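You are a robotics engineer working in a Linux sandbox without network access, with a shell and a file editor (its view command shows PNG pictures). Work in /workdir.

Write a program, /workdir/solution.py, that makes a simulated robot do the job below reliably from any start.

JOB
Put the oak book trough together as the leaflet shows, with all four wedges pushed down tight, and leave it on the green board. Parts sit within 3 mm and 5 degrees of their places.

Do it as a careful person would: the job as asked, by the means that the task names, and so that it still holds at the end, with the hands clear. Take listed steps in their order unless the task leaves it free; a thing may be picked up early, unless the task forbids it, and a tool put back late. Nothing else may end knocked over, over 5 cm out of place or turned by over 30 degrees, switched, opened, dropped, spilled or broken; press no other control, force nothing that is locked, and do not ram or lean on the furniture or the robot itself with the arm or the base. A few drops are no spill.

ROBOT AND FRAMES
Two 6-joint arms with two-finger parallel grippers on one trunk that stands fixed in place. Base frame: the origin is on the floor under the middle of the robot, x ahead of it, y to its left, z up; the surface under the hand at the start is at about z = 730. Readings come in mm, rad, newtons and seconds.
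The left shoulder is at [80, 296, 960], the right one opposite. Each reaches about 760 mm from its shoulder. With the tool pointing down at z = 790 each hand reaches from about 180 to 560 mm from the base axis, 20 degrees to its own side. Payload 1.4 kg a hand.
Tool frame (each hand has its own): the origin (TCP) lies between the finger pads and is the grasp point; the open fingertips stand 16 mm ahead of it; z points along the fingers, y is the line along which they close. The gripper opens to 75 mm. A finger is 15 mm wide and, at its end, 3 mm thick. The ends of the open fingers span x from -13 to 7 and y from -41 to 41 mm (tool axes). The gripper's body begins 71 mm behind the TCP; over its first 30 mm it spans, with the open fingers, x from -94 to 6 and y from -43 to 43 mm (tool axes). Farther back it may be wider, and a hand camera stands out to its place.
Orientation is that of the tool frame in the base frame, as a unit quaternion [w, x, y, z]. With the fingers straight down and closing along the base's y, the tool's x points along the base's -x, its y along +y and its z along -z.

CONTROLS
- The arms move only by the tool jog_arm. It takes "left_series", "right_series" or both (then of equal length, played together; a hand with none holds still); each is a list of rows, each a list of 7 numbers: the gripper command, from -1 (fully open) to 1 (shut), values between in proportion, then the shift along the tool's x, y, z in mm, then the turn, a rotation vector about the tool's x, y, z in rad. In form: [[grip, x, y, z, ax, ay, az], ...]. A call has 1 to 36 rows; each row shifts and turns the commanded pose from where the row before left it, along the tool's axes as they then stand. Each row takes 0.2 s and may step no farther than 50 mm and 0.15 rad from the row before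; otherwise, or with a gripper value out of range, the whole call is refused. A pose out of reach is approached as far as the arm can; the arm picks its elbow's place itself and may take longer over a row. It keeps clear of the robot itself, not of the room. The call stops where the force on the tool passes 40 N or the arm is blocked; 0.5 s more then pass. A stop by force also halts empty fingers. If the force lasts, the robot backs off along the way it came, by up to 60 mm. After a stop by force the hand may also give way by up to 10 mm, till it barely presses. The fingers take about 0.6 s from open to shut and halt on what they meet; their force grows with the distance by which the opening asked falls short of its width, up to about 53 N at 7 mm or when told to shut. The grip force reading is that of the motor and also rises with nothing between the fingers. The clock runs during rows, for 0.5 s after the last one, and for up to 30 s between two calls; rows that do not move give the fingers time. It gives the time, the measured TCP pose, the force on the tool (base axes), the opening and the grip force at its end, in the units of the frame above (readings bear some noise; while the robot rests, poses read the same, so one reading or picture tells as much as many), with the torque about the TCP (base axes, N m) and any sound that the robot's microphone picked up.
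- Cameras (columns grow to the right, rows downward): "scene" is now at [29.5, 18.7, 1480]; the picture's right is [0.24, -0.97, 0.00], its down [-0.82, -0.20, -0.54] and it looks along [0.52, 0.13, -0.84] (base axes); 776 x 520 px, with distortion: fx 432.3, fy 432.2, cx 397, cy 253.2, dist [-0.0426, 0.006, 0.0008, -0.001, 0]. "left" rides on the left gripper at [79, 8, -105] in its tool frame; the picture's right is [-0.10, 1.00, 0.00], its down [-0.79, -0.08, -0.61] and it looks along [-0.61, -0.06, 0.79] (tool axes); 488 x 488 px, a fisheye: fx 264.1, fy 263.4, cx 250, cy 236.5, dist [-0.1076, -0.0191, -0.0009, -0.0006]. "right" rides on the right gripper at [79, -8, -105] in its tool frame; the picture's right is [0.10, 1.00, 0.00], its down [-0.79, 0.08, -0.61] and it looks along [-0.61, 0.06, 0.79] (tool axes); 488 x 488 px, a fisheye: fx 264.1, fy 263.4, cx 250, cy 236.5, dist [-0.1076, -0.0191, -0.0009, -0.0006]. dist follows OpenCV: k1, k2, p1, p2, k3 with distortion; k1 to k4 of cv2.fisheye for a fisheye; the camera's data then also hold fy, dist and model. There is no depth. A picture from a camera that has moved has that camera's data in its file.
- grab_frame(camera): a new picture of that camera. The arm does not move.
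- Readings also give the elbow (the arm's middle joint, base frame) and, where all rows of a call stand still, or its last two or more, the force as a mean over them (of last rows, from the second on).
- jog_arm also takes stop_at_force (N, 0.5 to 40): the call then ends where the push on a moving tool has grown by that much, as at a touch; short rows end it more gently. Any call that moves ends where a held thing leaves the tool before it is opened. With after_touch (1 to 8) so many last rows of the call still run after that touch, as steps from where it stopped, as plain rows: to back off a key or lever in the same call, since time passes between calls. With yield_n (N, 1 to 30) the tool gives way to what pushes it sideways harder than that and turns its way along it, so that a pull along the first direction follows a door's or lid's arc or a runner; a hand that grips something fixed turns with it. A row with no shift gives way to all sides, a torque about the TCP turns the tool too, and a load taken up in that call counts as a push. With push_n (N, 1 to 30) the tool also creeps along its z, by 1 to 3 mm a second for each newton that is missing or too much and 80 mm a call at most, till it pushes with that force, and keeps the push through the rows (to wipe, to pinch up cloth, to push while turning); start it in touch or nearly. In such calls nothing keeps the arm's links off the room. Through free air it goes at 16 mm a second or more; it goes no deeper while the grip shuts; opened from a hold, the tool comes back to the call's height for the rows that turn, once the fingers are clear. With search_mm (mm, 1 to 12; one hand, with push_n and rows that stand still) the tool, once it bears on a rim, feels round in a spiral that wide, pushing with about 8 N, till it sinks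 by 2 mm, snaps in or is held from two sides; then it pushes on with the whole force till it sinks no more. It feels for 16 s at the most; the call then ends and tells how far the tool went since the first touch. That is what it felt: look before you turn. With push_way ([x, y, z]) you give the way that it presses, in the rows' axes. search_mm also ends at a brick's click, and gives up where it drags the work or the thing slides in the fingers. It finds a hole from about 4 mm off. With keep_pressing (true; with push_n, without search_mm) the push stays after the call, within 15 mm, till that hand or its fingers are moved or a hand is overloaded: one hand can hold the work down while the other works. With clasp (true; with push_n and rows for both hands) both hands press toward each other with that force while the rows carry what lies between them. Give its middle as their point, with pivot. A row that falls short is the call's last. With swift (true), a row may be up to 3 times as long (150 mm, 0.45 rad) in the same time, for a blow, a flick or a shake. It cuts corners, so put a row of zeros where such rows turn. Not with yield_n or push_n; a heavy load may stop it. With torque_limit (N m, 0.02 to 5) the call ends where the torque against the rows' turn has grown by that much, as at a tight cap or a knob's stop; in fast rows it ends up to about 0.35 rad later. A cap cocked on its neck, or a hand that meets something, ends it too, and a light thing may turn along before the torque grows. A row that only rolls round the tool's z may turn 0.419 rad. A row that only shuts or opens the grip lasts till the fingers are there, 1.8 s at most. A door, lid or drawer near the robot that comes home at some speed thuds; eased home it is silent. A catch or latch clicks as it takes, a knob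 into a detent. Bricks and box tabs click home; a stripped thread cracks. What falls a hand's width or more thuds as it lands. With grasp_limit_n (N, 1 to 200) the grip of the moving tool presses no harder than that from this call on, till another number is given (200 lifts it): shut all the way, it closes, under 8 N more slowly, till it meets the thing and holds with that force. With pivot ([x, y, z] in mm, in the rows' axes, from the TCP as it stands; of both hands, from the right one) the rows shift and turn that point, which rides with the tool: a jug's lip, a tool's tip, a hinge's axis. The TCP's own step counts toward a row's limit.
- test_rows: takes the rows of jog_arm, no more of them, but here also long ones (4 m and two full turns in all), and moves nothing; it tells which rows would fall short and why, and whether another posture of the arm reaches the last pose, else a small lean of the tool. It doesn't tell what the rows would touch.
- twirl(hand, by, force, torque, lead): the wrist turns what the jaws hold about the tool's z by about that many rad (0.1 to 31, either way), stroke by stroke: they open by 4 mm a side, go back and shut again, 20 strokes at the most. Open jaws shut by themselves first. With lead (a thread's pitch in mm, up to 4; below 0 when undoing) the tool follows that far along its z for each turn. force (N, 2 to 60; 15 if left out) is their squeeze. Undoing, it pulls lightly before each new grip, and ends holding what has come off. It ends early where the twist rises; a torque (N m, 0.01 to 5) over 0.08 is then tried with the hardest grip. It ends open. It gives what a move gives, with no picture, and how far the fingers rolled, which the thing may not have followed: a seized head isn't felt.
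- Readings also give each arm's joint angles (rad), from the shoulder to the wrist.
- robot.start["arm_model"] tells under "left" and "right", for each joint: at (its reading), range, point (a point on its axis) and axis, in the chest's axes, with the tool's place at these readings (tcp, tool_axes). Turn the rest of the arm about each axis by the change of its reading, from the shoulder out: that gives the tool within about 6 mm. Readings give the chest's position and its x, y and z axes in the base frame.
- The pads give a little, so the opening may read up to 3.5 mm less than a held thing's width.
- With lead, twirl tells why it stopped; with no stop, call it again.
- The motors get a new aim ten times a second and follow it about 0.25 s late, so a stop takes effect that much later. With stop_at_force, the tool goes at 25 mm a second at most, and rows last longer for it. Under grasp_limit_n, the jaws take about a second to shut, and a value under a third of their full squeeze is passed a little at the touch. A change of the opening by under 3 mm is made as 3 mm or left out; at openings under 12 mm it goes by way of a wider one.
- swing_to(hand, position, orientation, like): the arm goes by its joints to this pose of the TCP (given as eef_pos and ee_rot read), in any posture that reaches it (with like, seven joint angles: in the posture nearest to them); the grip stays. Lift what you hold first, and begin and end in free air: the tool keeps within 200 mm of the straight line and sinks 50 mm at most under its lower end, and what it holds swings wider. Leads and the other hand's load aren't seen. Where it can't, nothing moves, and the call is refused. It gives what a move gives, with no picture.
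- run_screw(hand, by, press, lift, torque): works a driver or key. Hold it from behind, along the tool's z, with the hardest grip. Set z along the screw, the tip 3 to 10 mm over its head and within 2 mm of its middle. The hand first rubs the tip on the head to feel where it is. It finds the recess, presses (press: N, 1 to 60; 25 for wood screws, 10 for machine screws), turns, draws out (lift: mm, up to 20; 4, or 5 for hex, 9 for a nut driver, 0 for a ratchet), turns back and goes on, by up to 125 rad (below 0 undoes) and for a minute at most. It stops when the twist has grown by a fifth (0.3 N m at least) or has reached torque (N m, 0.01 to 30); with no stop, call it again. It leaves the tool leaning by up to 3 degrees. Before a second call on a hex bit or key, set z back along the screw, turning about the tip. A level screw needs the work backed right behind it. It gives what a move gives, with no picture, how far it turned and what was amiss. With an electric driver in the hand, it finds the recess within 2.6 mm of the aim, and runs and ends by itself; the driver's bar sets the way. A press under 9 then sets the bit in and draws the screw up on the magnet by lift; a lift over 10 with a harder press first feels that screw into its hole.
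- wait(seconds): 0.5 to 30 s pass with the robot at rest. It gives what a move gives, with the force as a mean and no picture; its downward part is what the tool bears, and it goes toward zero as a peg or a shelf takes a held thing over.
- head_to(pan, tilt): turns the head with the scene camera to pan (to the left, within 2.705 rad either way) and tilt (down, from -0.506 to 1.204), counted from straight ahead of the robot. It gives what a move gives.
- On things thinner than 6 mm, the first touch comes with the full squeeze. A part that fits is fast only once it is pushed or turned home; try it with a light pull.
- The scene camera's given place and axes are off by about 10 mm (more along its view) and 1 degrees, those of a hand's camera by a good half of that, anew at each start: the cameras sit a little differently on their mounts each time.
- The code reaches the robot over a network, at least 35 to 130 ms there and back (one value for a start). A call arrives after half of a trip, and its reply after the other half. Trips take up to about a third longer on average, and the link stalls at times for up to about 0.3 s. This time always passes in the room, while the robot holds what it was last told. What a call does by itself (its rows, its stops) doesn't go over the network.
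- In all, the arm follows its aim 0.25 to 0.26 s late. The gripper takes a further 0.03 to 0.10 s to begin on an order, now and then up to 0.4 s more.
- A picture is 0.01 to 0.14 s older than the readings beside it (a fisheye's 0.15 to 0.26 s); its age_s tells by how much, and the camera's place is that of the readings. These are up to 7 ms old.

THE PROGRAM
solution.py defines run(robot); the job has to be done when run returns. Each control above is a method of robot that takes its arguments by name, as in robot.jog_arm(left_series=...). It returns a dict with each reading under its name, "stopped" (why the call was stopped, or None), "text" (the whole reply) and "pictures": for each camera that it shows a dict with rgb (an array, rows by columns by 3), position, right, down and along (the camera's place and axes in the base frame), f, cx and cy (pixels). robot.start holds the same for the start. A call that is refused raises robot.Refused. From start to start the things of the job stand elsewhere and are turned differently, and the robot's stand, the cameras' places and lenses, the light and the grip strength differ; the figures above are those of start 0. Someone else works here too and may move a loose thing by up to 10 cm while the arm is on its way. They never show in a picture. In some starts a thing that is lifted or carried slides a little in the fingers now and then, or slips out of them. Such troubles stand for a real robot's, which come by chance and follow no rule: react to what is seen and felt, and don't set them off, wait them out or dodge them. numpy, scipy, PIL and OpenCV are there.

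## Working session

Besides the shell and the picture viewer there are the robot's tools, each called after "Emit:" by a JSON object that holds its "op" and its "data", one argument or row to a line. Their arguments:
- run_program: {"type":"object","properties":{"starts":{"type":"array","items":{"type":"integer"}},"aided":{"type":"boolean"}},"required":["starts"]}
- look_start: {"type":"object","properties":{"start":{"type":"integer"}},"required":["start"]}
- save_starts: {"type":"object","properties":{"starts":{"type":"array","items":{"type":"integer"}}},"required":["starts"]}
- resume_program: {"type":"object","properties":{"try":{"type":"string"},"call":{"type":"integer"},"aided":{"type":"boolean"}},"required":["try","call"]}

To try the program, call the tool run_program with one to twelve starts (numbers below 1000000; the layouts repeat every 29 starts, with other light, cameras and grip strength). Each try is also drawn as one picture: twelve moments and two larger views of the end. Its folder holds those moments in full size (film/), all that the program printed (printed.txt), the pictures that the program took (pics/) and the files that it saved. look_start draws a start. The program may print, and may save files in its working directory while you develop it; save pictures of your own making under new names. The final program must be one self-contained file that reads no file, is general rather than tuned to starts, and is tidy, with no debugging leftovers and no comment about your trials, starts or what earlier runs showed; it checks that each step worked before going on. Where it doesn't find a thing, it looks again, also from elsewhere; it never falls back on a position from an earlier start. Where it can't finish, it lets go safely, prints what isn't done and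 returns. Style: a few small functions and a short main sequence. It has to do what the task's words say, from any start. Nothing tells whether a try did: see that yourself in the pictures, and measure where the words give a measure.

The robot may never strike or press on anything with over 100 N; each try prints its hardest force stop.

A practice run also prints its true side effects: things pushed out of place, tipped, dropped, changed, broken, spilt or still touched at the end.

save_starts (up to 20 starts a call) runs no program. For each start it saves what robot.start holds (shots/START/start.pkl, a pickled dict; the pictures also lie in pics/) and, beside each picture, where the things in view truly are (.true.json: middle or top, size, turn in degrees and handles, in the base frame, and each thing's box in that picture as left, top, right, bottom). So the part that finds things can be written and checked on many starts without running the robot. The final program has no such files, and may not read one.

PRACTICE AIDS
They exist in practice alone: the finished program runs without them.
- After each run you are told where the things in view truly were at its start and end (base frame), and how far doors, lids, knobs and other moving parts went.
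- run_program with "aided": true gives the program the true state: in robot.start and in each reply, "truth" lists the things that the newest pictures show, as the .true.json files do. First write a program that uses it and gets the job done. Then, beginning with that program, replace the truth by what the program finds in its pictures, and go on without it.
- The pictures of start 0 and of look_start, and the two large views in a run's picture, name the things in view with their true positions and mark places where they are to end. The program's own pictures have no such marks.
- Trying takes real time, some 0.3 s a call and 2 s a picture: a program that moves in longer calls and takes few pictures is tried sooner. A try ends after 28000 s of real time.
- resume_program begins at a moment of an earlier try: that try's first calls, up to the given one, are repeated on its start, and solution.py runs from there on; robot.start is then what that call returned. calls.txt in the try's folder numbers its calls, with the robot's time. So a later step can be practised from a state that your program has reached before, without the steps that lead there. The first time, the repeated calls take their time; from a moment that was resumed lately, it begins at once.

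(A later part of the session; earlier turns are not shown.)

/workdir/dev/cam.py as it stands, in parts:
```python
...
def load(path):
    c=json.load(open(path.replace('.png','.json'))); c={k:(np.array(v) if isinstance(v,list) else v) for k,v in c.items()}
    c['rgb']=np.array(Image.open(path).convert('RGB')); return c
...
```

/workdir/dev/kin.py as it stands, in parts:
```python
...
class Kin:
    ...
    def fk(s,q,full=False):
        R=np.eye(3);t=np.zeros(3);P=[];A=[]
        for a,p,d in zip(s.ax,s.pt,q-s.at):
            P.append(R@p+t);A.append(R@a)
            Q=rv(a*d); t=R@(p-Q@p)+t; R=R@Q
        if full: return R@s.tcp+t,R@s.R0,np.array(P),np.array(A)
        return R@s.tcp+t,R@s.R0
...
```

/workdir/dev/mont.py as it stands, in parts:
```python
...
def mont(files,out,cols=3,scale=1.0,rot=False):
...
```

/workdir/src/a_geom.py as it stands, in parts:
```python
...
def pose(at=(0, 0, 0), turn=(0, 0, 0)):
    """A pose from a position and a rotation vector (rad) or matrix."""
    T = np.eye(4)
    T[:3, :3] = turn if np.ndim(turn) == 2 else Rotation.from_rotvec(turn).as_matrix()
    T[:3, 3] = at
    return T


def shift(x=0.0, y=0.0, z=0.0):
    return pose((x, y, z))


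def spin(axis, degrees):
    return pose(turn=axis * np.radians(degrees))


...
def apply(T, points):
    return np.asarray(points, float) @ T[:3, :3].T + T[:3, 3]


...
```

```bash
cd /workdir; cat src/a_geom.py src/b_kit.py src/c_see.py
```

```text
import itertools

import cv2
import numpy as np
from scipy.spatial import ConvexHull
from scipy.spatial.transform import Rotation

# ---------------------------------------------------------------- poses (4 x 4, mm)

X, Y, Z = np.eye(3)
norm = np.linalg.norm


def pose(at=(0, 0, 0), turn=(0, 0, 0)):
    """A pose from a position and a rotation vector (rad) or matrix."""
    T = np.eye(4)
    T[:3, :3] = turn if np.ndim(turn) == 2 else Rotation.from_rotvec(turn).as_matrix()
    T[:3, 3] = at
    return T


def shift(x=0.0, y=0.0, z=0.0):
    return pose((x, y, z))


def spin(axis, degrees):
    return pose(turn=axis * np.radians(degrees))


def inv(T):
    return pose(-T[:3, :3].T @ T[:3, 3], T[:3, :3].T)


def apply(T, points):
    return np.asarray(points, float) @ T[:3, :3].T + T[:3, 3]


def rotvec(T):
    return Rotation.from_matrix(T[:3, :3]).as_rotvec()


def gap(A, B):
    """Shift and turn (base axes) that take pose A to pose B."""
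    return np.r_[B[:3, 3] - A[:3, 3], rotvec(B @ inv(A))]


def moved(T, step):
    """Pose T shifted and turned about its own origin (base axes)."""
    return pose(T[:3, 3] + step[:3], pose(turn=step[3:])[:3, :3] @ T[:3, :3])


def heading(T):
    return np.degrees(np.arctan2(-T[0, 1], T[1, 1]))


# ---------------------------------------------------------------- shapes


def box(xs, ys, zs):
    return np.array(list(itertools.product(xs, ys, zs)), float)


def planes(corners):
    return np.unique(ConvexHull(corners).equations.round(6), axis=0)


def span(faces, origin, rays):
    """Where the rays enter and leave a convex body, in ray lengths."""
    slope = rays @ faces[:, :3].T
    slope[np.abs(slope) < 1e-9] = 1e-9
    t = -(faces[:, :3] @ origin + faces[:, 3]) / slope
    return np.where(slope < 0, t, 0).max(1).clip(0), np.where(slope > 0, t, 1e9).min(1)


class Shape:
    """Convex solids less convex holes, with points sampled along their sharp edges."""

    def __init__(self, solids, holes=(), colour="oak", pitch=1.5):
        self.solids, self.holes = [planes(c) for c in solids], [planes(c) for c in holes]
        self.corners, self.colour, self.pitch = np.vstack(solids), colour, pitch
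        edges = [self.edges(c, 1) for c in solids] + [self.edges(c, -1) for c in holes]
        self.points, self.along, self.side_a, self.side_b = (np.vstack(e) for e in zip(*edges))

    def contains(self, points, margin=0.0):
        def within(bodies, grow):
            return sum(((points @ f[:, :3].T + f[:, 3] < grow).all(-1) for f in bodies), np.zeros(points.shape[:-1], bool))
        return within(self.solids, margin) & ~within(self.holes, -margin)

    def edges(self, corners, sign):
        """Point, direction and both face normals along the outer edges that this piece makes."""
        faces, rows = planes(corners), []
        on = np.abs(corners @ faces[:, :3].T + faces[:, 3]) < 1e-3
        for i, j in itertools.combinations(range(len(corners)), 2):
            shared = faces[on[i] & on[j], :3] * sign
            if len(shared) == 2:
                length = norm(corners[j] - corners[i])
                along, n = (corners[j] - corners[i]) / length, int(length / self.pitch)
                for k in range(n):
                    p = corners[i] + along * length * (k + 0.5) / n
                    rows += [(p, along, shared[0] * s, shared[1] * t) for s, t in ([(1, 1)] if sign > 0 else [(1, -1), (-1, 1)])]
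        p, along, a, b = (np.array(c) for c in zip(*rows))
        probes = [self.contains(p + 0.05 * (a * s + b * t)) for s, t in ((-1, -1), (1, -0.9), (-0.9, 1), (1, 1))]
        keep = probes[0] & ~probes[1] & ~probes[2] & ~probes[3]
        return p[keep], along[keep], a[keep], b[keep]

    def first_hit(self, origin, rays):
        """How far along each ray (in ray lengths) the shape begins."""
        first = np.full(len(rays), np.inf)
        holes = [span(f, origin, rays) for f in self.holes]
        for faces in self.solids:
            near, far = span(faces, origin, rays)
            for enter, leave in holes:
                near = np.where((enter <= near + 1e-4) & (leave > near) & (leave > enter), leave + 1e-4, near)
            first = np.where(near < far, np.minimum(first, near), first)
        return first


# ---------------------------------------------------------------- the kit
# Part axes, as in the finished trough: x to the back, y to the left, z up.

BOARD_Z = 740.0
SHOULDER, TIP = 110.0, 164.0
END_HALF = 9.0
SLOT_Y, SLOT_HALF = (126.5, 143.0), 4.3
MORTISE = {"shelf": (-22.0, 39.5), "rail": (43.0, 106.0)}
TENON = {"shelf": (16.0, 9.0), "rail": (9.0, 12.0)}
BODY = {"shelf": (29.0, 9.0), "rail": (9.0, 22.0)}
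WEDGE_LENGTH = 64.0


def bar_shape(kind):
    (w, h), (a, b) = BODY[kind], TENON[kind]
    tenons = np.vstack([box((-a, a), (1.5 - TIP, TIP - 1.5), (-b, b)), box((1.5 - a, a - 1.5), (-TIP, TIP), (1.5 - b, b - 1.5))])
    slots = [box((-SLOT_HALF, SLOT_HALF), np.multiply(SLOT_Y, s), (-b, b)) for s in (1, -1)]
    return Shape([box((-w, w), (-SHOULDER, SHOULDER), (-h, h)), tenons], slots)


def end_shape():
    faces = (-END_HALF, END_HALF)
    outline = [(x, y, z) for x, z in ((-70, 0), (70, 0), (70, 135), (0, 135), (-70, 70)) for y in faces]
    holes = [box((-40, 40), faces, (0, 10))]
    for kind, (x, z) in MORTISE.items():
        a, b = np.add(TENON[kind], 0.5)
        holes.append(box((x - a, x + a), faces, (z - b, z + b)))
    return Shape([np.array(outline, float)], holes)


SHAPES = {
    "board": Shape([box((-165, 165), (-380, 380), (-10, 0))], colour="green", pitch=4),
    "shelf": bar_shape("shelf"),
    "rail": bar_shape("rail"),
    "end": end_shape(),
    "block": Shape([box((-85, 85), (-22, 22), (0, 30))], colour="pale"),
    "wedge": Shape([np.vstack([box((-4, 4), (-5.5, 5.5), [0]), box((-4, 4), (-8.5, 8.5), [WEDGE_LENGTH])])], colour="dark", pitch=1),
}


# ---------------------------------------------------------------- seeing


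class Thing:
    """Something with a pose: a part, a hand or a camera. It moves with its parent."""

    def __init__(self, name, T, shape=None, parent=None):
        self.name, self.T, self.shape = name, T, shape
        self.parent, self.children = None, []
        self.attach(parent)

    def attach(self, parent):
        if self.parent:
            self.parent.children.remove(self)
        self.parent = parent
        if parent:
            parent.children.append(self)

    def place(self, T):
        motion = T @ inv(self.T)
        for child in self.children:
            child.place(motion @ child.T)
        self.T = moved(pose(T[:3, 3]), np.r_[0, 0, 0, rotvec(T)])

    def lineage(self):
        return [self] + (self.parent.lineage() if self.parent else [])

    @property
    def at(self):
        return self.T[:3, 3]


def camera_pose(picture):
    T = pose(picture["position"], np.column_stack([picture[k] for k in ("right", "down", "along")]))
    return pose(T[:3, 3], rotvec(T))


class View:
    """A picture with its camera."""

    def __init__(self, picture, camera):
        self.lens, self.camera = picture, camera
        self.fisheye = picture["model"] == "fisheye"
        self.rgb = cv2.GaussianBlur(picture["rgb"].astype(np.float32), (0, 0), 0.6)

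    def project(self, points):
        """Pixels of base-frame points, and whether they fall inside the picture."""
        x, y, z = np.moveaxis(apply(inv(self.camera.T), points), -1, 0)
        k, lens = self.lens["dist"], self.lens
        r = np.hypot(x, y) + 1e-9
        angle = np.arctan2(r, z)
        if self.fisheye:
            scale = angle * np.polyval([k[3], k[2], k[1], k[0], 1], angle ** 2) / r
            u, v = x * scale, y * scale
        else:
            x, y = x / np.maximum(z, 1), y / np.maximum(z, 1)
            r2 = x * x + y * y
            scale = np.polyval([k[4], k[1], k[0], 1], r2)
            u = x * scale + 2 * k[2] * x * y + k[3] * (r2 + 2 * x * x)
            v = y * scale + 2 * k[3] * x * y + k[2] * (r2 + 2 * y * y)
        u, v = lens["cx"] + lens["f"] * u, lens["cy"] + lens["fy"] * v
        rows, columns = self.rgb.shape[:2]
        inside = (angle < 1.03) & (u > 4) & (v > 4) & (u < columns - 5) & (v < rows - 5)
        return np.stack([u, v], -1), inside

    def sample(self, pixels):
        flat = pixels.reshape(len(pixels), -1, 2).astype(np.float32)
        return cv2.remap(self.rgb, flat, None, cv2.INTER_CUBIC, borderMode=cv2.BORDER_REPLICATE).reshape(pixels.shape[:-1] + (3,)).clip(0)


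def likeness(rgb, colour):
    """0 to 1: how well pixels go with a material."""
    red, green, blue = np.moveaxis(np.log(rgb + 6), -1, 0)

    def above(value, level, width):
        return 0.5 + 0.5 * np.tanh((value - level) / width)
    if colour == "green":
        return above(green - red, 0.07, 0.07)
    if colour == "oak":
        return above(red - green, 0.0, 0.07) * above(red - blue, 0.3, 0.15)
    if colour == "pale":
        return above(red - green, -0.04, 0.05) * above(red, 4.2, 0.3)
    if colour == "dark":
        return above(red - green, 0.1, 0.1) * above(-green, -4.5, 0.3)
    return above(-np.abs(red - blue), -0.3, 0.1) * above(-green, -4.4, 0.3)


def visible_edges(view, thing, blockers):
    """Indices of the thing's edge points that the camera sees, and which of them lie on its outline."""
    shape, eye = thing.shape, apply(inv(thing.T), view.camera.at)
    to_eye = eye - shape.points
    distance = norm(to_eye, axis=1)
    a, b = ((side * to_eye).sum(1) / distance for side in (shape.side_a, shape.side_b))
    outline = (np.maximum(a, b) > 0.02) & (np.minimum(a, b) <= 0.02)
    crease = (np.minimum(a, b) > 0.2) & ((shape.side_a * shape.side_b).sum(1) < 0.5)
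    points = apply(thing.T, shape.points)
    length = shape.pitch * view.lens["f"] / distance * norm(np.cross(shape.along, to_eye), axis=1) / distance
    spaced = np.diff(np.floor(np.cumsum(length) / 3), prepend=-1) > 0
    index = np.flatnonzero((outline | crease) & spaced & view.project(points)[1])
    for T, blocker in blockers:
        local = inv(T)
        origin = apply(local, view.camera.at)
        index = index[blocker.first_hit(origin, apply(local, points[index]) - origin) > 1 - 0.6 / distance[index]]
    return index, outline[index]


def match_edges(view, thing, index, outline, reach):
    """For each edge point: where it is, its miss in pixels, the miss's change per mm, and a weight."""
    shape, R = thing.shape, thing.T[:3, :3]
    points = apply(thing.T, shape.points[index])
    pixels = view.project(points)[0]
    rate = np.stack([view.project(points + 0.1 * axis)[0] - pixels for axis in (X, Y, Z)], -1) / 0.1
    along = np.einsum("nij,nj->ni", rate, shape.along[index] @ R.T)
    along /= norm(along, axis=1, keepdims=True) + 1e-9
    out = along[:, ::-1] * [1, -1]
    bulge = np.einsum("nij,nj->ni", rate, (shape.side_a[index] + shape.side_b[index]) @ R.T)
    out *= np.where((out * bulge).sum(1) < 0, -1, 1)[:, None]
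    steps = np.arange(-reach - 2, reach + 2.1, 0.5)
    line = pixels[:, None] + steps[:, None] * out[:, None]
    profile = sum(view.sample(line + s * along[:, None]) for s in (-1.2, 0, 1.2)) / 3
    slope = norm(profile[:, 5:-3] - profile[:, 3:-5], axis=2)
    like = likeness(profile, shape.colour)
    inner, outer = like[:, :-8], like[:, 8:]
    fits = np.where(outline[:, None], inner * (1 - 0.8 * outer), 0.3 * np.minimum(inner, outer))
    contrast = slope / (norm(profile[:, 4:-4], axis=2) + 30)
    peak = np.zeros(slope.shape, bool)
    peak[:, 1:-1] = (slope[:, 1:-1] >= slope[:, :-2]) & (slope[:, 1:-1] > slope[:, 2:])
    quality = peak * fits * np.clip((contrast - 0.02) / 0.08, 0, 1)
    best = (quality * np.sqrt(contrast) * np.exp(-0.5 * (steps[4:-4] / (0.7 * reach)) ** 2)).argmax(1).clip(1, slope.shape[1] - 2)
    n = np.arange(len(best))
    left, mid, right = slope[n, best - 1], slope[n, best], slope[n, best + 1]
    miss = steps[4:-4][best] + 0.25 * (left - right) / np.minimum(left - 2 * mid + right, -1e-6)
    return points, miss.clip(-reach, reach), np.einsum("ni,nij->nj", out, rate), quality[n, best]


def fit(views, things, freedom, blockers=(), reaches=(12, 8, 5, 3, 2, 2)):
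    """Moves the things in `freedom` (each with the spread of its six coordinates) till the edges agree.

    Gives for each thing the share of its outline that was found and the number of points on it."""
    free = list(freedom)
    spread = np.concatenate([freedom[f] for f in free])
    total = np.zeros(len(spread))
    for reach in reaches:
        solid = [(t.T, t.shape) for t in things] + list(blockers)
        rows, misses, weights, tally = [], [], [], {t: np.zeros(2) for t in things}
        for view, thing in itertools.product(views, things):
            index, outline = visible_edges(view, thing, solid)
            if not len(index):
                continue
            points, miss, rate, weight = match_edges(view, thing, index, outline, reach)
            tally[thing] += ((weight > 0.05) & (np.abs(miss) < 1.3) & outline).sum(), outline.sum()
            signs = [(f in thing.lineage()) - (f in view.camera.lineage()) for f in free]
            rows.append(np.hstack([s * np.hstack([rate, np.cross(points - f.at, rate)]) for s, f in zip(signs, free)]))
            misses.append(miss)
            weights.append(weight)
        if not rows:
            break
        J, miss, weight = np.vstack(rows) * spread, np.concatenate(misses), np.concatenate(weights)
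        step = np.zeros(len(spread))
        for scale in reach * np.array([0.8, 0.5, 0.35, 0.25]):
            w = weight / (1 + ((miss - J @ step) / scale) ** 2) ** 2 / (reach / 2) ** 2
            step = np.linalg.solve(J.T @ (J * w[:, None]) + np.eye(len(step)), J.T @ (w * miss) - total)
        total += step
        for f, change in zip(free, (step * spread).reshape(-1, 6)):
            f.place(moved(f.T, change))
    return {t: (found / max(seen, 1), seen) for t, (found, seen) in tally.items()}


def loose(mm, degrees):
    return np.r_[[mm] * 3, [np.radians(degrees)] * 3]


def sliding(mm, degrees):
    return loose(mm, degrees) * [1, 1, 0, 0, 0, 1]
```

```bash
cd /workdir; cat dev/lib.py dev/dbg.py dev/mont.py dev/kin.py dev/base1.py; cat solution.py | head -80
```

```text
import glob, pickle, sys, json, time
sys.path.insert(0,'/workdir/dev')
from mont import mont
for _f in sorted(glob.glob('/workdir/src/[a-y]_*.py'))+['/workdir/dev/dbg.py']:
    exec(compile(open(_f).read(),_f,'exec'))
def truth_things(tr):
    out=[]
    for t in tr:
        k={'green board':'board','trough shelf':'shelf','trough rail':'rail','trough end':'end','dark wedge':'wedge','wedge block':'block'}.get(t['name'])
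        if k:
            c=np.array(t.get('centre',t.get('top')),float); c[2]={'board':740,'shelf':749,'rail':762,'end':740,'wedge':745,'block':740}[k]
            out.append(Thing(k,pose(c,[0,0,np.radians(t['yaw']+90)]),SHAPES[k]))
    return out
def overlay(view, things, blockers=(), scale=2, crop=None):
    im=cv2.resize(view.lens['rgb'],None,fx=scale,fy=scale,interpolation=cv2.INTER_CUBIC)
    solid=[(t.T,t.shape) for t in things]+list(blockers)
    for t in things:
        idx,outl=visible_edges(view,t,solid)
        if not len(idx): continue
        pts,miss,rate,w=match_edges(view,t,idx,outl,2)
        px=(view.project(pts)[0]+.5)*scale-.5
        for p,m,ww,o in zip(px,miss,w,outl):
            col=(255,0,0) if ww<.05 or abs(m)>1.3 else ((0,255,255) if o else (0,0,255))
            cv2.circle(im,(int(round(p[0]*16)),int(round(p[1]*16))),12 if scale<3 else 16,col,-1,cv2.LINE_AA,4)
    if crop is not None: im=im[crop[1]*scale:crop[3]*scale,crop[0]*scale:crop[2]*scale]
    return im
def show(T): return np.r_[T[:3,3],np.degrees(rotvec(T))].round(2)
np.set_printoptions(precision=2, suppress=True, linewidth=170)
import sys
from PIL import Image, ImageDraw
def mont(files,out,cols=3,scale=1.0,rot=False):
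    ims=[Image.open(f).convert('RGB') if isinstance(f,str) else Image.fromarray(f) for f in files]
    if rot: ims=[i.rotate(180) for i in ims]
    ims=[i.resize((int(i.width*scale),int(i.height*scale)),Image.LANCZOS) for i in ims]
    w=max(i.width for i in ims);h=max(i.height for i in ims)
    W=Image.new('RGB',(w*min(cols,len(ims)),h*((len(ims)+cols-1)//cols)))
    for k,(i,f) in enumerate(zip(ims,files)):
        W.paste(i,((k%cols)*w,(k//cols)*h))
        ImageDraw.Draw(W).text(((k%cols)*w+3,(k//cols)*h+3),f.split('/')[-1] if isinstance(f,str) else str(k),fill=(255,255,0))
    W.save(out)
if __name__=='__main__':
    mont(sys.argv[4:],sys.argv[1],int(sys.argv[2]),float(sys.argv[3]))
import numpy as np, pickle
from scipy.spatial.transform import Rotation as Rot
from scipy.optimize import least_squares
np.set_printoptions(precision=2, suppress=True, linewidth=160)
def rv(v): return Rot.from_rotvec(v).as_matrix()
DOWN=np.diag([-1.,1,-1])
def ori(yaw=0,pitch=0,roll=0):
    return rv([0,0,np.radians(yaw)])@rv([0,-np.radians(pitch),0])@rv([np.radians(roll),0,0])@DOWN
class Kin:
    def __init__(s,start,side):
        m=start['arm_model'][side]; J=[0,1,3,4,5,6]
        s.at=np.array(m['at'])[J]; s.rng=np.array(m['range'])[J]; s.pt=np.array(m['point'])[J]+[0,0,960]
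        s.ax=np.array(m['axis'])[J]; s.ax/=np.linalg.norm(s.ax,axis=1)[:,None]; s.tcp=np.array(m['tcp'])+[0,0,960]
        U,_,V=np.linalg.svd(np.array(m['tool_axes']).T); s.R0=U@V
    def fk(s,q,full=False):
        R=np.eye(3);t=np.zeros(3);P=[];A=[]
        for a,p,d in zip(s.ax,s.pt,q-s.at):
            P.append(R@p+t);A.append(R@a)
            Q=rv(a*d); t=R@(p-Q@p)+t; R=R@Q
        if full: return R@s.tcp+t,R@s.R0,np.array(P),np.array(A)
        return R@s.tcp+t,R@s.R0
    def ik(s,p,R,q0=None):
        q=s.at.copy() if q0 is None else q0.copy()
        for i in range(60):
            a,B,P,A=s.fk(q,True)
            e=np.r_[p-a,200*Rot.from_matrix(R@B.T).as_rotvec()]
            if np.linalg.norm(e)<.05: break
            J=np.vstack([np.cross(A,a-P).T,200*A.T])
            d=np.linalg.solve(J.T@J+100*np.eye(6),J.T@e); d*=min(1,.3/max(abs(d).max(),1e-9))
            q=np.clip(q+d,s.rng[:,0],s.rng[:,1])
        return q,np.linalg.norm(e)
import numpy as np, pickle
from scipy.spatial.transform import Rotation as Rot
from scipy.optimize import least_squares
np.set_printoptions(precision=2, suppress=True, linewidth=160)
def rv(v): return Rot.from_rotvec(v).as_matrix()
DOWN=np.diag([-1.,1,-1])
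def ori(yaw=0,pitch=0,roll=0):
    return rv([0,0,np.radians(yaw)])@rv([0,-np.radians(pitch),0])@rv([np.radians(roll),0,0])@DOWN
class Kin:
    def __init__(s,start,side):
        m=start['arm_model'][side]; J=[0,1,3,4,5,6]
        s.at=np.array(m['at'])[J]; s.rng=np.array(m['range'])[J]; s.pt=np.array(m['point'])[J]+[0,0,960]
        s.ax=np.array(m['axis'])[J]; s.ax/=np.linalg.norm(s.ax,axis=1)[:,None]; s.tcp=np.array(m['tcp'])+[0,0,960]
        U,_,V=np.linalg.svd(np.array(m['tool_axes']).T); s.R0=U@V
    def fk(s,q,full=False):
        R=np.eye(3);t=np.zeros(3);P=[];A=[]
        for a,p,d in zip(s.ax,s.pt,q-s.at):
            P.append(R@p+t);A.append(R@a)
            Q=rv(a*d); t=R@(p-Q@p)+t; R=R@Q
        if full: return R@s.tcp+t,R@s.R0,np.array(P),np.array(A)
        return R@s.tcp+t,R@s.R0
    def ik(s,p,R,q0=None):
        q=s.at.copy() if q0 is None else q0.copy()
        for i in range(60):
            a,B,P,A=s.fk(q,True)
            e=np.r_[p-a,200*Rot.from_matrix(R@B.T).as_rotvec()]
            if np.linalg.norm(e)<.05: break
            J=np.vstack([np.cross(A,a-P).T,200*A.T])
            d=np.linalg.solve(J.T@J+100*np.eye(6),J.T@e); d*=min(1,.3/max(abs(d).max(),1e-9))
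            q=np.clip(q+d,s.rng[:,0],s.rng[:,1])
        return q,np.linalg.norm(e)
def q2R(q): return Rot.from_quat([q[1],q[2],q[3],q[0]]).as_matrix()
def R2q(R):
    q=Rot.from_matrix(R).as_quat(); return [float(q[3]),float(q[0]),float(q[1]),float(q[2])]
JI=[0,1,3,4,5,6]
class Arm:
    def __init__(s,robot,side):
        s.r=robot; s.side=side; s.K=Kin(robot.start,side); s.read(robot.start); s.cp=s.p.copy(); s.cR=s.R.copy(); s.g=-1; s.cq=s.q.copy()
    def read(s,r):
        s.p=np.array(r[s.side+'_eef_pos']); s.R=q2R(r[s.side+'_ee_rot']); s.last=r; s.q=np.array(r[s.side+'_joint angles'])[JI]; s.F=np.array(r[s.side+'_ft_force'])
    def rows_q(s,qs):
        rows=[]
        for q in qs:
            p,R=s.K.fk(q)
            rows.append([s.g,*map(float,s.cR.T@(p-s.cp)),*map(float,Rot.from_matrix(s.cR.T@R).as_rotvec())])
            s.cp,s.cR,s.cq=p,R,q.copy()
        return rows
    def goq(s,q,n=None,hold=0,**k):
        p,R=s.K.fk(q)
        if n is None: n=max(1,int(np.ceil(max(np.linalg.norm(p-s.cp)/30,abs(q-s.cq).max()/.09,np.linalg.norm(Rot.from_matrix(s.cR.T@R).as_rotvec())/.11))))
        rows=s.rows_q([s.cq+(q-s.cq)*(i+1)/n for i in range(n)]+[q]*hold)
        for i in range(0,len(rows),36):
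            r=s.r.jog_arm(**{s.side+'_series':rows[i:i+36]},**k); s.read(r)
        return r
    def go(s,p,R,**k):
        q,e=s.K.ik(np.array(p,float),R,s.cq)
        if e>1: print('UNREACHABLE',p,e); return
        r=s.goq(q,**k)
        print(s.side,'cmd',s.cp,'err',s.p-s.cp,'dq',(s.q-s.cq)*1000,'F',s.F,r['stopped'], r['time_s'])
        return r
import numpy as np, pickle
from scipy.spatial.transform import Rotation as Rot
from scipy.optimize import least_squares
np.set_printoptions(precision=2, suppress=True, linewidth=160)
def rv(v): return Rot.from_rotvec(v).as_matrix()
DOWN=np.diag([-1.,1,-1])
def ori(yaw=0,pitch=0,roll=0):
    return rv([0,0,np.radians(yaw)])@rv([0,-np.radians(pitch),0])@rv([np.radians(roll),0,0])@DOWN
class Kin:
    def __init__(s,start,side):
        m=start['arm_model'][side]; J=[0,1,3,4,5,6]
        s.at=np.array(m['at'])[J]; s.rng=np.array(m['range'])[J]; s.pt=np.array(m['point'])[J]+[0,0,960]
        s.ax=np.array(m['axis'])[J]; s.ax/=np.linalg.norm(s.ax,axis=1)[:,None]; s.tcp=np.array(m['tcp'])+[0,0,960]
        U,_,V=np.linalg.svd(np.array(m['tool_axes']).T); s.R0=U@V
    def fk(s,q,full=False):
        R=np.eye(3);t=np.zeros(3);P=[];A=[]
        for a,p,d in zip(s.ax,s.pt,q-s.at):
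            P.append(R@p+t);A.append(R@a)
            Q=rv(a*d); t=R@(p-Q@p)+t; R=R@Q
        if full: return R@s.tcp+t,R@s.R0,np.array(P),np.array(A)
        return R@s.tcp+t,R@s.R0
    def ik(s,p,R,q0=None):
        q=s.at.copy() if q0 is None else q0.copy()
        for i in range(60):
            a,B,P,A=s.fk(q,True)
            e=np.r_[p-a,200*Rot.from_matrix(R@B.T).as_rotvec()]
            if np.linalg.norm(e)<.05: break
            J=np.vstack([np.cross(A,a-P).T,200*A.T])
            d=np.linalg.solve(J.T@J+100*np.eye(6),J.T@e); d*=min(1,.3/max(abs(d).max(),1e-9))
            q=np.clip(q+d,s.rng[:,0],s.rng[:,1])
        return q,np.linalg.norm(e)
def q2R(q): return Rot.from_quat([q[1],q[2],q[3],q[0]]).as_matrix()
def R2q(R):
    q=Rot.from_matrix(R).as_quat(); return [float(q[3]),float(q[0]),float(q[1]),float(q[2])]
JI=[0,1,3,4,5,6]
class Arm:
    def __init__(s,robot,side):
        s.r=robot; s.side=side; s.K=Kin(robot.start,side); s.read(robot.start); s.cp=s.p.copy(); s.cR=s.R.copy(); s.g=-1; s.cq=s.q.copy()
    def read(s,r):
        s.p=np.array(r[s.side+'_eef_pos']); s.R=q2R(r[s.side+'_ee_rot']); s.last=r; s.q=np.array(r[s.side+'_joint angles'])[JI]; s.F=np.array(r[s.side+'_ft_force'])
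    def rows_q(s,qs):
        rows=[]
        for q in qs:
            p,R=s.K.fk(q)
            rows.append([s.g,*map(float,s.cR.T@(p-s.cp)),*map(float,Rot.from_matrix(s.cR.T@R).as_rotvec())])
            s.cp,s.cR,s.cq=p,R,q.copy()
        return rows
    def goq(s,q,n=None,hold=0,**k):
        p,R=s.K.fk(q)
        if n is None: n=max(1,int(np.ceil(max(np.linalg.norm(p-s.cp)/30,abs(q-s.cq).max()/.09,np.linalg.norm(Rot.from_matrix(s.cR.T@R).as_rotvec())/.11))))
        rows=s.rows_q([s.cq+(q-s.cq)*(i+1)/n for i in range(n)]+[q]*hold)
        for i in range(0,len(rows),36):
            r=s.r.jog_arm(**{s.side+'_series':rows[i:i+36]},**k); s.read(r)
        return r
    def go(s,p,R,**k):
        q,e=s.K.ik(np.array(p,float),R,s.cq)
        if e>1: print('UNREACHABLE',p,e); return
        r=s.goq(q,**k)
        print(s.side,'cmd',s.cp,'err',s.p-s.cp,'dq',(s.q-s.cq)*1000,'F',s.F,r['stopped'], r['time_s'])
        return r
def run(robot):
    L=Arm(robot,'left'); R=Arm(robot,'right')
    log=[]
    def shot(A):
        robot.wait(seconds=.5)
        r=robot.grab_frame(camera=A.side); log.append((L.last if L.last['time_s']>R.last['time_s'] else R.last,r)); return r
    L.go([400,300,1000],ori(0,10))
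    R.go([380,-450,950],ori(45,20))
    R.g=0; R.go([384,-385,830],ori(90,55)); shot(R)
    R.go([384,-359,802],ori(90,55)); shot(R)
    R.g=1; R.goq(R.cq,hold=4); shot(R); print(R.last['right_opening'])
    R.go([384,-359,920],ori(90,55)); shot(R)
    R.go([380,-200,960],ori(45,55))
    R.go([400,-20,960],ori(0,55)); shot(R)
    L.go([380,200,960],ori(-45,50))
    L.go([385,70,950],ori(-90,55)); shot(L)
    L.go([375,100,1000],ori(-90,55)); shot(L)
    L.go([345,130,1000],ori(-90,60)); shot(L)
    L.go([400,150,940],ori(-90,60))
    R.go([400,0,960],ori(90,60)); shot(L)
```

View /workdir/start0/pics/000_scene.png

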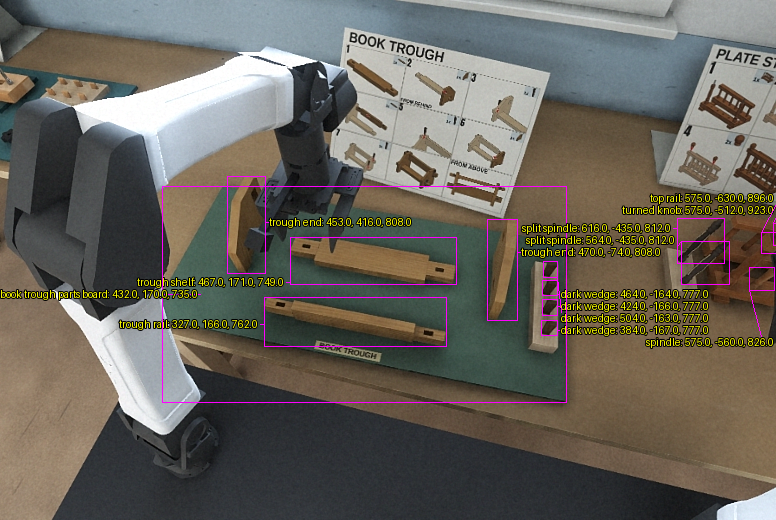

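```bash
cd /workdir; ls runs/005_start4 runs/005_start4/pics runs/006_start4/pics; cat shots/4/pics/*scene*.true.json | python3 -c "
import json,sys
d=json.load(sys.stdin)
for t in (d if isinstance(d,list) else d.get('things',d)): print(t)
" | cut -c1-400
```

```text
runs/005_start4:
calls.txt
film
film.png
log.pkl
pics
printed.txt
solution.py

runs/005_start4/pics:
000_left.json
000_left.png
000_right.json
000_right.png
000_scene.json
000_scene.png
006_left.json
006_left.png
008_left.json
008_left.png
012_left.json
012_left.png
015_left.json
015_left.png
019_left.json
019_left.png
022_left.json
022_left.png
026_left.json
026_left.png
031_left.json
031_left.png
037_left.json
037_left.png
040_left.json
040_left.png
047_left.json
047_left.png
050_left.json
050_left.png
054_left.json
054_left.png
060_right.json
060_right.png
064_right.json
064_right.png
067_right.json
067_right.png
071_right.json
071_right.png
074_right.json
074_right.png
078_left.json
078_left.png

runs/006_start4/pics:
000_left.json
000_left.png
000_right.json
000_right.png
000_scene.json
000_scene.png
005_right.json
005_right.png
007_right.json
007_right.png
010_right.json
010_right.png
013_right.json
013_right.png
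018_right.json
018_right.png
023_left.json
023_left.png
026_left.json
026_left.png
030_left.json
030_left.png
035_left.json
035_left.png
038_left.json
038_left.png
042_left.json
042_left.png
045_left.json
045_left.png
048_left.json
048_left.png
052_left.json
052_left.png
054_right.json
054_right.png
055_scene.json
055_scene.png
{'name': 'green board', 'top': [444.0, -24.0, 740.0], 'size': [760.0, 330.0], 'yaw': -90.0}
{'name': 'trough shelf', 'centre': [479.0, -24.0, 749.0], 'size': [328.0, 58.0, 18.0], 'yaw': -90.0, 'tilt': 0, 'foot_top_z': [740.0, 758.0], 'box': [347, 298, 485, 325]}
{'name': 'trough rail', 'centre': [339.0, -24.0, 762.0], 'size': [328.0, 18.0, 44.0], 'yaw': -90.0, 'tilt': 0, 'foot_top_z': [740.0, 784.0], 'box': [338, 355, 495, 375]}
{'name': 'trough end', 'centre': [475.0, 221.0, 808.0], 'size': [18.0, 140.0, 135.0], 'yaw': -90.0, 'tilt': 0, 'foot_top_z': [740.0, 875.0], 'box': [299, 258, 323, 338]}
{'name': 'dark wedge', 'centre': [384.0, -359.0, 777.0], 'size': [17.0, 8.0, 64.0], 'yaw': -90.0, 'tilt': 0, 'foot_top_z': [745.0, 809.0], 'box': [566, 339, 580, 350]}
{'name': 'dark wedge', 'centre': [424.0, -359.0, 777.0], 'size': [17.0, 8.0, 64.0], 'yaw': -90.0, 'tilt': 0, 'foot_top_z': [745.0, 809.0], 'box': [561, 322, 575, 334]}
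{'name': 'trough end', 'centre': [474.0, -269.0, 808.0], 'size': [18.0, 140.0, 135.0], 'yaw': -90.0, 'tilt': 0, 'foot_top_z': [740.0, 875.0], 'box': [509, 263, 538, 345]}
{'name': 'dark wedge', 'centre': [464.0, -359.0, 777.0], 'size': [17.0, 8.0, 64.0], 'yaw': -90.0, 'tilt': 0, 'foot_top_z': [745.0, 809.0], 'box': [557, 306, 570, 318]}
{'name': 'dark wedge', 'centre': [504.0, -359.0, 777.0], 'size': [17.0, 8.0, 64.0], 'yaw': -90.0, 'tilt': 0, 'foot_top_z': [745.0, 809.0], 'box': [553, 291, 565, 304]}
{'name': 'wedge block', 'centre': [444.0, -359.0, 755.0], 'size': [44.0, 170.0, 30.0], 'yaw': -90.0, 'tilt': 0, 'foot_top_z': [740.0, 770.0], 'box': [540, 292, 583, 365]}
{'name': 'split spindle', 'centre': [564.0, -635.0, 812.0], 'size': [13.0, 13.0, 148.0], 'yaw': -90.0, 'tilt': 0, 'foot_top_z': [738.0, 886.0], 'box': [651, 253, 687, 289]}
{'name': 'turned knob', 'centre': [575.0, -712.0, 923.0], 'size': [29.0, 29.0, 34.0], 'yaw': -90.0, 'tilt': 0, 'foot_top_z': [906.0, 940.0], 'box': [716, 233, 737, 249]}
{'name': 'split spindle', 'centre': [616.0, -635.0, 812.0], 'size': [13.0, 13.0, 148.0], 'yaw': 10.0, 'tilt': 0, 'foot_top_z': [738.0, 886.0], 'box': [642, 236, 677, 273]}
{'name': 'spindle', 'centre': [575.0, -760.0, 826.0], 'size': [13.0, 13.0, 148.0], 'yaw': -90.0, 'tilt': 0, 'foot_top_z': [752.0, 900.0], 'box': [699, 256, 735, 284]}
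{'name': 'spindle block', 'centre': [590.0, -635.0, 741.0], 'size': [50.0, 100.0, 22.0], 'yaw': -90.0, 'tilt': 0, 'foot_top_z': [730.0, 752.0], 'box': [628, 264, 667, 301]}
{'name': 'top rail', 'centre': [575.0, -830.0, 896.0], 'size': [270.0, 26.0, 20.0], 'yaw': -90.0, 'tilt': 0, 'foot_top_z': [886.0, 906.0], 'box': [706, 242, 799, 258]}
```

```bash
cd /workdir; cat > /tmp/a.py <<'E'
import pickle,numpy as np,sys
sys.path.insert(0,'dev')
from kin import *
for s in (0,4,7):
    st=pickle.load(open(f'shots/{s}/start.pkl','rb'))
    for side in ('left','right') if s==0 else ('left',):
        K=Kin(st,side)
        p,R,P,A=K.fk(np.zeros(6),True)
        print(s,side,'tcp',p,'R',R.ravel());print(np.hstack([P,A,K.rng]))
    print(st['chest position'],st['chest axes'])
print(st['arm_model']['left'])
E
python3 /tmp/a.py; ls shots/0
```

```text
0 left tcp [  64.09  133.75 1542.95] R [ 1.  0. -0. -0. -0. -1. -0.  1. -0.]
[[  60.    300.    919.1     0.      0.     -1.     -2.58    3.02]
 [  79.98  300.01  960.      0.      1.      0.     -1.54    2.06]
 [  80.03  300.03 1224.03    0.      1.      0.      0.03    3.05]
 [  20.08  300.03 1469.01    0.      1.     -0.     -1.54    1.54]
 [ -19.4   300.04 1543.05   -1.      0.      0.      0.03    3.11]
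 [  20.04  264.77 1542.97   -0.      1.      0.     -2.06    2.06]]
0 right tcp [  64.   -133.75 1543.04] R [ 1. -0. -0.  0.  0.  1. -0. -1.  0.]
[[  60.   -300.    919.1     0.      0.      1.     -2.58    3.02]
 [  79.99 -299.93  960.     -0.      1.      0.     -1.54    2.06]
 [  80.04 -299.99 1224.03   -0.      1.      0.      0.03    3.05]
 [  20.07 -300.04 1468.97   -0.      1.      0.     -1.54    1.54]
 [ -19.42 -299.99 1543.      1.      0.     -0.      0.03    3.11]
 [  20.04 -264.7  1543.03   -0.      1.      0.     -2.06    2.06]]
[-0.1, -0.2, 959.9] [[1.0, 0.0, 0.0], [0.0, 1.0, 0.0], [0.0, 0.0, 1.0]]
4 left tcp [  64.08  133.7  1543.04] R [ 1.  0. -0. -0.  0. -1. -0.  1.  0.]
[[  60.    300.    919.1     0.      0.     -1.     -2.58    3.02]
 [  79.98  299.93  960.      0.      1.      0.     -1.54    2.06]
 [  80.04  300.02 1223.97    0.      1.     -0.      0.03    3.05]
 [  20.    299.94 1468.96    0.      1.     -0.     -1.54    1.54]
 [ -19.47  299.98 1543.01   -1.      0.     -0.      0.03    3.11]
 [  20.06  264.72 1543.02    0.      1.     -0.     -2.06    2.06]]
[0.2, -0.0, 960.0] [[1.0, 0.0, 0.0], [0.0, 1.0, 0.0], [0.0, 0.0, 1.0]]
7 left tcp [  63.93  133.65 1543.11] R [ 1. -0.  0.  0. -0. -1.  0.  1. -0.]
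[[  60.    300.    919.1     0.      0.     -1.     -2.58    3.02]
 [  80.    299.93  960.     -0.      1.      0.     -1.54    2.06]
 [  79.97  300.   1224.03   -0.      1.      0.      0.03    3.05]
 [  19.98  299.98 1469.03   -0.      1.      0.     -1.54    1.54]
 [ -19.54  299.95 1543.08   -1.     -0.     -0.      0.03    3.11]
 [  19.9   264.71 1543.14   -0.      1.      0.     -2.06    2.06]]
[-0.1, 0.1, 960.0] [[1.0, 0.0, 0.0], [0.0, 1.0, 0.0], [0.0, 0.0, 1.0]]
{'at': [0.5791, 0.34139, 0.0, 1.53938, 1.25699, 1.57917, 0.5702], 'range': [[-2.58309, 3.01942], [-1.53589, 2.05949], [0.0, 0.0], [0.03491, 3.05433], [-1.53589, 1.53589], [0.03491, 3.10669], [-2.05949, 2.05949]], 'point': [[60.0, 300.0, -40.9], [76.7, 289.0, 0.0], [76.7, 289.0, 0.0], [150.7, 240.7, 248.8], [361.3, 103.0, 231.2], [394.6, 81.2, 157.3], [361.9, 103.0, 121.9]], 'axis': [[0.0, 0.0, -1.0], [0.5472, 0.837, 0.0], [0.0, 0.0, 0.0], [0.5472, 0.837, 0.0], [0.5472, 0.837, 0.0], [0.837, -0.5472, 0.0039], [-0.0078, -0.0048, 1.0]], 'slides': [False, False, False, False, False, False, False], 'tcp': [318.9, 104.0, -9.5], 'tool_axes': [[-0.9999, 0.0089, -0.0078], [0.0088, 1.0, 0.0049], [0.0078, 0.0048, -1.0]]}
pics
start.pkl
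```

```bash
cd /workdir; cat > src/d_kin.py <<'E'


# ---------------------------------------------------------------- the arms' geometry

SIDES = {"left": 1, "right": -1}
JOINTS = [0, 1, 3, 4, 5, 6]
LOW, HIGH = np.array([-2.58, -1.53, 0.035, -1.53, 0.035, -2.05]), np.array([3.01, 2.05, 3.05, 1.53, 3.1, 2.05])
UPPER_ARM, FOREARM, CRANK, WRIST = 264.0, np.hypot(60, 245), np.arctan2(60, 245), 74.0
WRIST_TO_TCP = np.array([44.0, 0.0, 166.3])


def tool(yaw=0.0, pitch=0.0):
    """Fingers down and closing along y; then swung forward by pitch and round by yaw (degrees)."""
    return spin(Z, yaw) @ spin(Y, 180 - pitch)


def links(side, q):
    """Poses of the elbow, the forearm's end, the wrist and the tool."""
    s = SIDES[side]
    elbow = pose((60, 300 * s, 960), -s * q[0] * Z) @ pose((20, 0, 0), q[1] * Y) @ shift(z=UPPER_ARM)
    forearm = elbow @ pose(turn=(q[2] - CRANK) * Y) @ shift(z=FOREARM)
    wrist = forearm @ pose(turn=(q[3] + CRANK) * Y) @ pose((0, 0, WRIST), s * (np.pi / 2 - q[4]) * X)
    return elbow, forearm, wrist, wrist @ pose(turn=-s * q[5] * Z) @ pose(WRIST_TO_TCP)


def joints_for(side, T):
    """Joint angles for a tool pose, and how far they stay from the arm's limits (below 0: out of reach)."""
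    s = SIDES[side]
    x, y, z = apply(T, -WRIST_TO_TCP) - (60, 300 * s, 960)
    azimuth = np.arctan2(y, x)
    R = pose(turn=-azimuth * Z)[:3, :3] @ T[:3, :3]
    pitch = np.arctan2(R[0, 2], R[2, 2]) % (2 * np.pi)
    ahead, up = np.hypot(x, y) - 20 - WRIST * np.sin(pitch), z - WRIST * np.cos(pitch)
    stretch = (ahead ** 2 + up ** 2 - UPPER_ARM ** 2 - FOREARM ** 2) / (2 * UPPER_ARM * FOREARM)
    bend = np.arccos(np.clip(stretch, -1, 1))
    shoulder = np.arctan2(ahead, up) - np.arctan2(FOREARM * np.sin(bend), UPPER_ARM + FOREARM * np.cos(bend))
    q = np.array([-s * azimuth, shoulder, bend + CRANK, pitch - shoulder - bend - CRANK,
                  np.arccos(-s * R[1, 2]), -s * np.arctan2(R[1, 0], R[1, 1])])
    return q, min((q - LOW).min(), (HIGH - q).min(), 0.98 - stretch)
E
cat > /tmp/a.py <<'E'
import sys; sys.path.insert(0,'/workdir/dev')
from lib import *
log=pickle.load(open('runs/005_start4/log.pkl','rb'))+pickle.load(open('runs/006_start4/log.pkl','rb'))
for r,g in log[::3]:
  for s in SIDES:
    q=np.array(r[s+'_joint angles'])[JOINTS]; w,x,y,z=r[s+'_ee_rot']
    T=pose(r[s+'_eef_pos'],Rotation.from_quat([x,y,z,w]).as_matrix())
    print(s,gap(T,links(s,q)[-1])*[1,1,1,1000,1000,1000],(joints_for(s,T)[0]-q)*1000, joints_for(s,T)[1].round(2))
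E
python3 /tmp/a.py
```

```text
left [-0.49 -0.06 -0.18  0.66  2.23 -0.28] [-0.43 -0.77  0.61 -2.2   0.12 -0.14] 0.14
right [-0.06 -0.13 -0.13  0.49  0.4  -0.06] [ 0.37 -0.86  0.63 -0.39  0.03  0.31] 0.25
left [ 0.32  0.14  0.54 -0.31 -1.5   0.25] [ 0.44  1.37 -0.25  0.43 -0.28  0.21] 0.49
right [-0.06 -0.23 -0.13  0.49  0.4  -0.06] [ 0.55 -1.16  1.05 -0.51  0.03  0.49] 0.25
left [ 0.37  0.12  0.05  0.01  0.13 -1.67] [ 0.74 -0.89  1.61 -0.66  0.41  2.37] 0.88
right [-0.06 -0.13 -0.23  0.49  0.4  -0.06] [ 0.37 -0.88  0.25 -0.    0.03  0.31] 0.25
left [ 0.49 -0.02 -0.02 -0.41 -1.6   0.47] [ 0.02 -0.34  0.5   1.65  0.75 -0.44] 0.25
right [-0.06 -0.23 -0.23  0.49  0.4  -0.06] [ 0.55 -1.18  0.68 -0.12  0.03  0.49] 0.25
left [-0.25 -0.35 -0.13  1.06  1.04  0.21] [-0.96 -0.57  1.59 -2.49 -1.22 -0.22] 0.51
right [-0.06 -0.23 -0.23  0.49  0.4  -0.06] [ 0.55 -1.18  0.68 -0.12  0.03  0.49] 0.25
left [-0.02  0.23 -0.52  0.46 -0.35  1.28] [ 0.47  0.66 -2.92  2.62 -0.6  -0.72] 0.27
right [ 0.02 -0.13 -0.3  -0.5  -0.47  0.05] [ 0.16 -0.44 -0.83  1.81 -0.36  0.28] 1.02
left [ 0.01  0.39 -0.69  1.85  0.79  1.23] [ 0.21 -0.8  -0.89 -0.01 -1.4  -0.21] 0.93
right [-0.4   0.34 -0.24 -0.86  2.17 -0.32] [-1.23 -1.39  1.42 -2.32 -0.45 -1.51] 0.81
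left [-0.49  0.13  0.01  2.2   1.69  0.24] [-0.69  0.34 -0.41 -1.6  -2.33 -0.56] 0.24
right [-0.03  0.33 -0.78  1.61  2.05  0.95] [-0.56 -2.07 -0.35 -0.26  0.51  0.37] 0.38
left [-0.18 -0.36  0.07 -0.28 -1.35 -1.58] [-1.06  0.44 -0.48  0.76  0.06  0.84] 0.69
right [ 0.21  0.28  0.04 -0.96 -1.21  0.77] [-0.45 -0.97  0.58  1.43 -0.92  1.64] 0.86
left [-0.42 -0.22 -0.17  1.81  1.33 -1.2 ] [-1.35 -0.08  0.36 -1.9  -1.69  0.16] 0.51
right [-0.17 -0.02 -0.2  -0.86 -0.02 -0.72] [-0.53  0.57 -1.15  0.72 -1.4  -0.7 ] 0.7
left [ 0.66  0.28  0.01  0.06 -0.89  0.72] [ 1.19 -1.08  1.52 -0.47 -0.08  1.03] 0.61
right [ 0.37 -0.19  0.41  0.15 -1.25 -1.1 ] [ 0.58  0.71  0.42  0.17 -0.68 -0.17] 0.68
left [ 0.66  0.24  0.13 -0.45 -3.03  1.05] [ 0.89  0.4  -0.66  2.61 -0.86  0.71] 0.64
right [-0.03  0.11  0.01 -0.57 -1.94  0.13] [-0.73  0.74 -0.84  1.05 -1.47  0.67] 0.68
```

```bash
cd /workdir; cat > /tmp/a.py <<'E'
import sys; sys.path.insert(0,'/workdir/dev')
from lib import *
B={}
for s in range(29):
    tr=json.load(open(glob.glob(f'shots/{s}/pics/*scene*.true.json')[0]))
    tr=tr if isinstance(tr,list) else tr['things']
    b=[t for t in tr if t['name']=='green board']
    b=[t for t in b if t['size'][0]==760]
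    t=b[0]; B[s]=pose(t['top'],[0,0,np.radians(t['yaw']+90)])
pickle.dump(B,open('dev/boards.pkl','wb'))
def rng(side,T,yaw,ps):
    ok=[p for p in ps if joints_for(side,T@tool(yaw,p))[1]>0.02]
    return f'{ok[0]:4d}..{ok[-1]:3d}' if ok else '    -    '
print('            R shelf(0)  R shelf(-80) L shelf(0)  R rail(0) L rail(0)  L lend     R rend    R wT0      R wT3     R wW3')
for s,b in sorted(B.items(),key=lambda kv:kv[1][0,3]):
    P=range(-60,81,5)
    print(f'{s:2d}',b[:2,3].astype(int),rng('right',b@shift(35,0,18),90,P),rng('right',b@shift(35,-80,18),90,P),rng('left',b@shift(35,0,18),-90,P),
      rng('right',b@shift(-105,0,30),90,P),rng('left',b@shift(-105,0,30),-90,P),
      rng('left',b@shift(15,245,105),0,P),rng('right',b@shift(15,-245,105),0,P),
      rng('right',b@shift(-60,-335,62),90,P),rng('right',b@shift(60,-335,62),90,P),rng('right',b@shift(60,-335,62),0,P))
E
python3 /tmp/a.py
```

```text
            R shelf(0)  R shelf(-80) L shelf(0)  R rail(0) L rail(0)  L lend     R rend    R wT0      R wT3     R wW3
15 [382  92]   15.. 80   -5.. 80  -30.. 80  -10.. 75  -45.. 80  -25.. 70  -20.. 75  -60.. 55  -60.. 65  -20.. 70
27 [392  64]   10.. 80  -10.. 80  -25.. 80  -15.. 75  -40.. 75  -20.. 70  -20.. 75  -60.. 50  -60.. 60  -15.. 70
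20 [393   1]   -5.. 80  -25.. 80   -5.. 80  -30.. 75  -30.. 75  -20.. 75  -20.. 75  -60.. 35  -60.. 45  -15.. 70
 6 [397 122]   25.. 80    5.. 80  -35.. 80    0.. 80  -50.. 80  -20.. 75  -15.. 80  -60.. 65  -50.. 70  -15.. 70
 9 [424 134]   35.. 80   15.. 80  -30.. 80    5.. 80  -50.. 80  -15.. 75  -10.. 80  -60.. 70  -40.. 70  -10.. 75
24 [431 126]   35.. 80   15.. 80  -30.. 80    5.. 80  -50.. 80  -15.. 75   -5.. 80  -60.. 65  -40.. 70   -5.. 75
 0 [432 170]   45.. 80   25.. 80  -40.. 80   15.. 80  -55.. 80  -15.. 75   -5.. 80  -50.. 75  -25.. 80    0.. 80
 3 [432  81]   25.. 80    5.. 80  -15.. 80   -5.. 80  -40.. 80  -15.. 75  -10.. 80  -60.. 60  -50.. 65  -10.. 75
13 [433  46]   15.. 80   -5.. 80   -5.. 80  -15.. 80  -35.. 80  -15.. 75  -15.. 75  -60.. 50  -60.. 55  -10.. 75
 7 [435   4]    5.. 80  -15.. 80    5.. 80  -25.. 80  -25.. 80  -15.. 75  -15.. 75  -60.. 40  -60.. 50   -5.. 75
28 [435   4]    5.. 80  -15.. 80    5.. 80  -25.. 80  -25.. 80  -15.. 75  -15.. 75  -60.. 40  -60.. 50   -5.. 75
14 [436 107]   30.. 80   10.. 80  -20.. 80    0.. 80  -45.. 80  -15.. 75  -10.. 80  -60.. 65  -45.. 65   -5.. 75
 5 [437 -40]   -5.. 80  -25.. 80   15.. 80  -35.. 80  -15.. 80  -15.. 75  -15.. 75  -60.. 30  -60.. 40   -5.. 75
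10 [437  39]   15.. 80   -5.. 80   -5.. 80  -15.. 80  -30.. 80  -15.. 75  -10.. 75  -60.. 50  -60.. 55   -5.. 75
 2 [438  33]   15.. 80   -5.. 80    0.. 80  -20.. 80  -30.. 80  -15.. 75  -10.. 75  -60.. 45  -60.. 55   -5.. 75
19 [440 127]   35.. 80   20.. 80  -25.. 80    5.. 80  -50.. 80  -15.. 75   -5.. 80  -60.. 65  -35.. 70   -5.. 75
12 [442 -38]    0.. 80  -25.. 80   15.. 80  -30.. 80  -15.. 80  -10.. 75  -15.. 75  -60.. 35  -60.. 45   -5.. 75
 4 [444 -24]    0.. 80  -20.. 80   15.. 80  -30.. 80  -20.. 80  -10.. 75  -10.. 75  -60.. 35  -60.. 45   -5.. 75
 1 [445 -56]   -5.. 80  -30.. 80   20.. 80  -35.. 80  -10.. 80  -10.. 80  -10.. 75  -60.. 30  -60.. 40   -5.. 75
18 [475  84]   35.. 80   20.. 80    0.. 80    0.. 80  -35.. 80   -5.. 80    0.. 80  -60.. 60  -35.. 65    5.. 80
21 [481  29]   25.. 80   10.. 80   15.. 80  -10.. 80  -25.. 80   -5.. 80   -5.. 80  -60.. 50  -50.. 55    5.. 80
25 [481 -55]    5.. 80  -15.. 80   30.. 80  -30.. 80   -5.. 80   -5.. 80   -5.. 80  -60.. 30  -60.. 35    5.. 80
16 [483   5]   20.. 80    5.. 80   20.. 80  -15.. 80  -20.. 80   -5.. 80   -5.. 80  -60.. 45  -55.. 45    5.. 80
22 [492 -42]   15.. 80   -5.. 80   35.. 80  -25.. 80   -5.. 80    0.. 80   -5.. 80  -60.. 35  -60.. 35    5.. 80
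23 [526 162]   80.. 80   55.. 80    5.. 80   30.. 80  -45.. 80   10.. 80   15.. 80  -40.. 80   35.. 65   15.. 80
26 [526 117]   65.. 80   50.. 80   15.. 80   20.. 80  -35.. 80    5.. 80   15.. 80  -50.. 70     -       15.. 80
17 [527 102]   60.. 80   45.. 80   20.. 80   15.. 80  -30.. 80    5.. 80   10.. 80  -50.. 65     -       15.. 80
11 [530 100]   60.. 80   45.. 80   20.. 80   15.. 80  -30.. 80    5.. 80   10.. 80  -50.. 65     -       15.. 80
 8 [532  78]   60.. 80   45.. 80   30.. 80   10.. 80  -25.. 80    5.. 80   10.. 80  -55.. 60     -       15.. 80
```

```bash
cd /workdir; python3 -c "
import sys; sys.path.insert(0,'dev')
from mont import mont
mont(['runs/006_start4/pics/%s.png'%n for n in ('023_left','026_left','035_left','013_right','018_right','052_left')],'/tmp/m.png',3,1.0,rot=True)"
```

```text
(no output)
```

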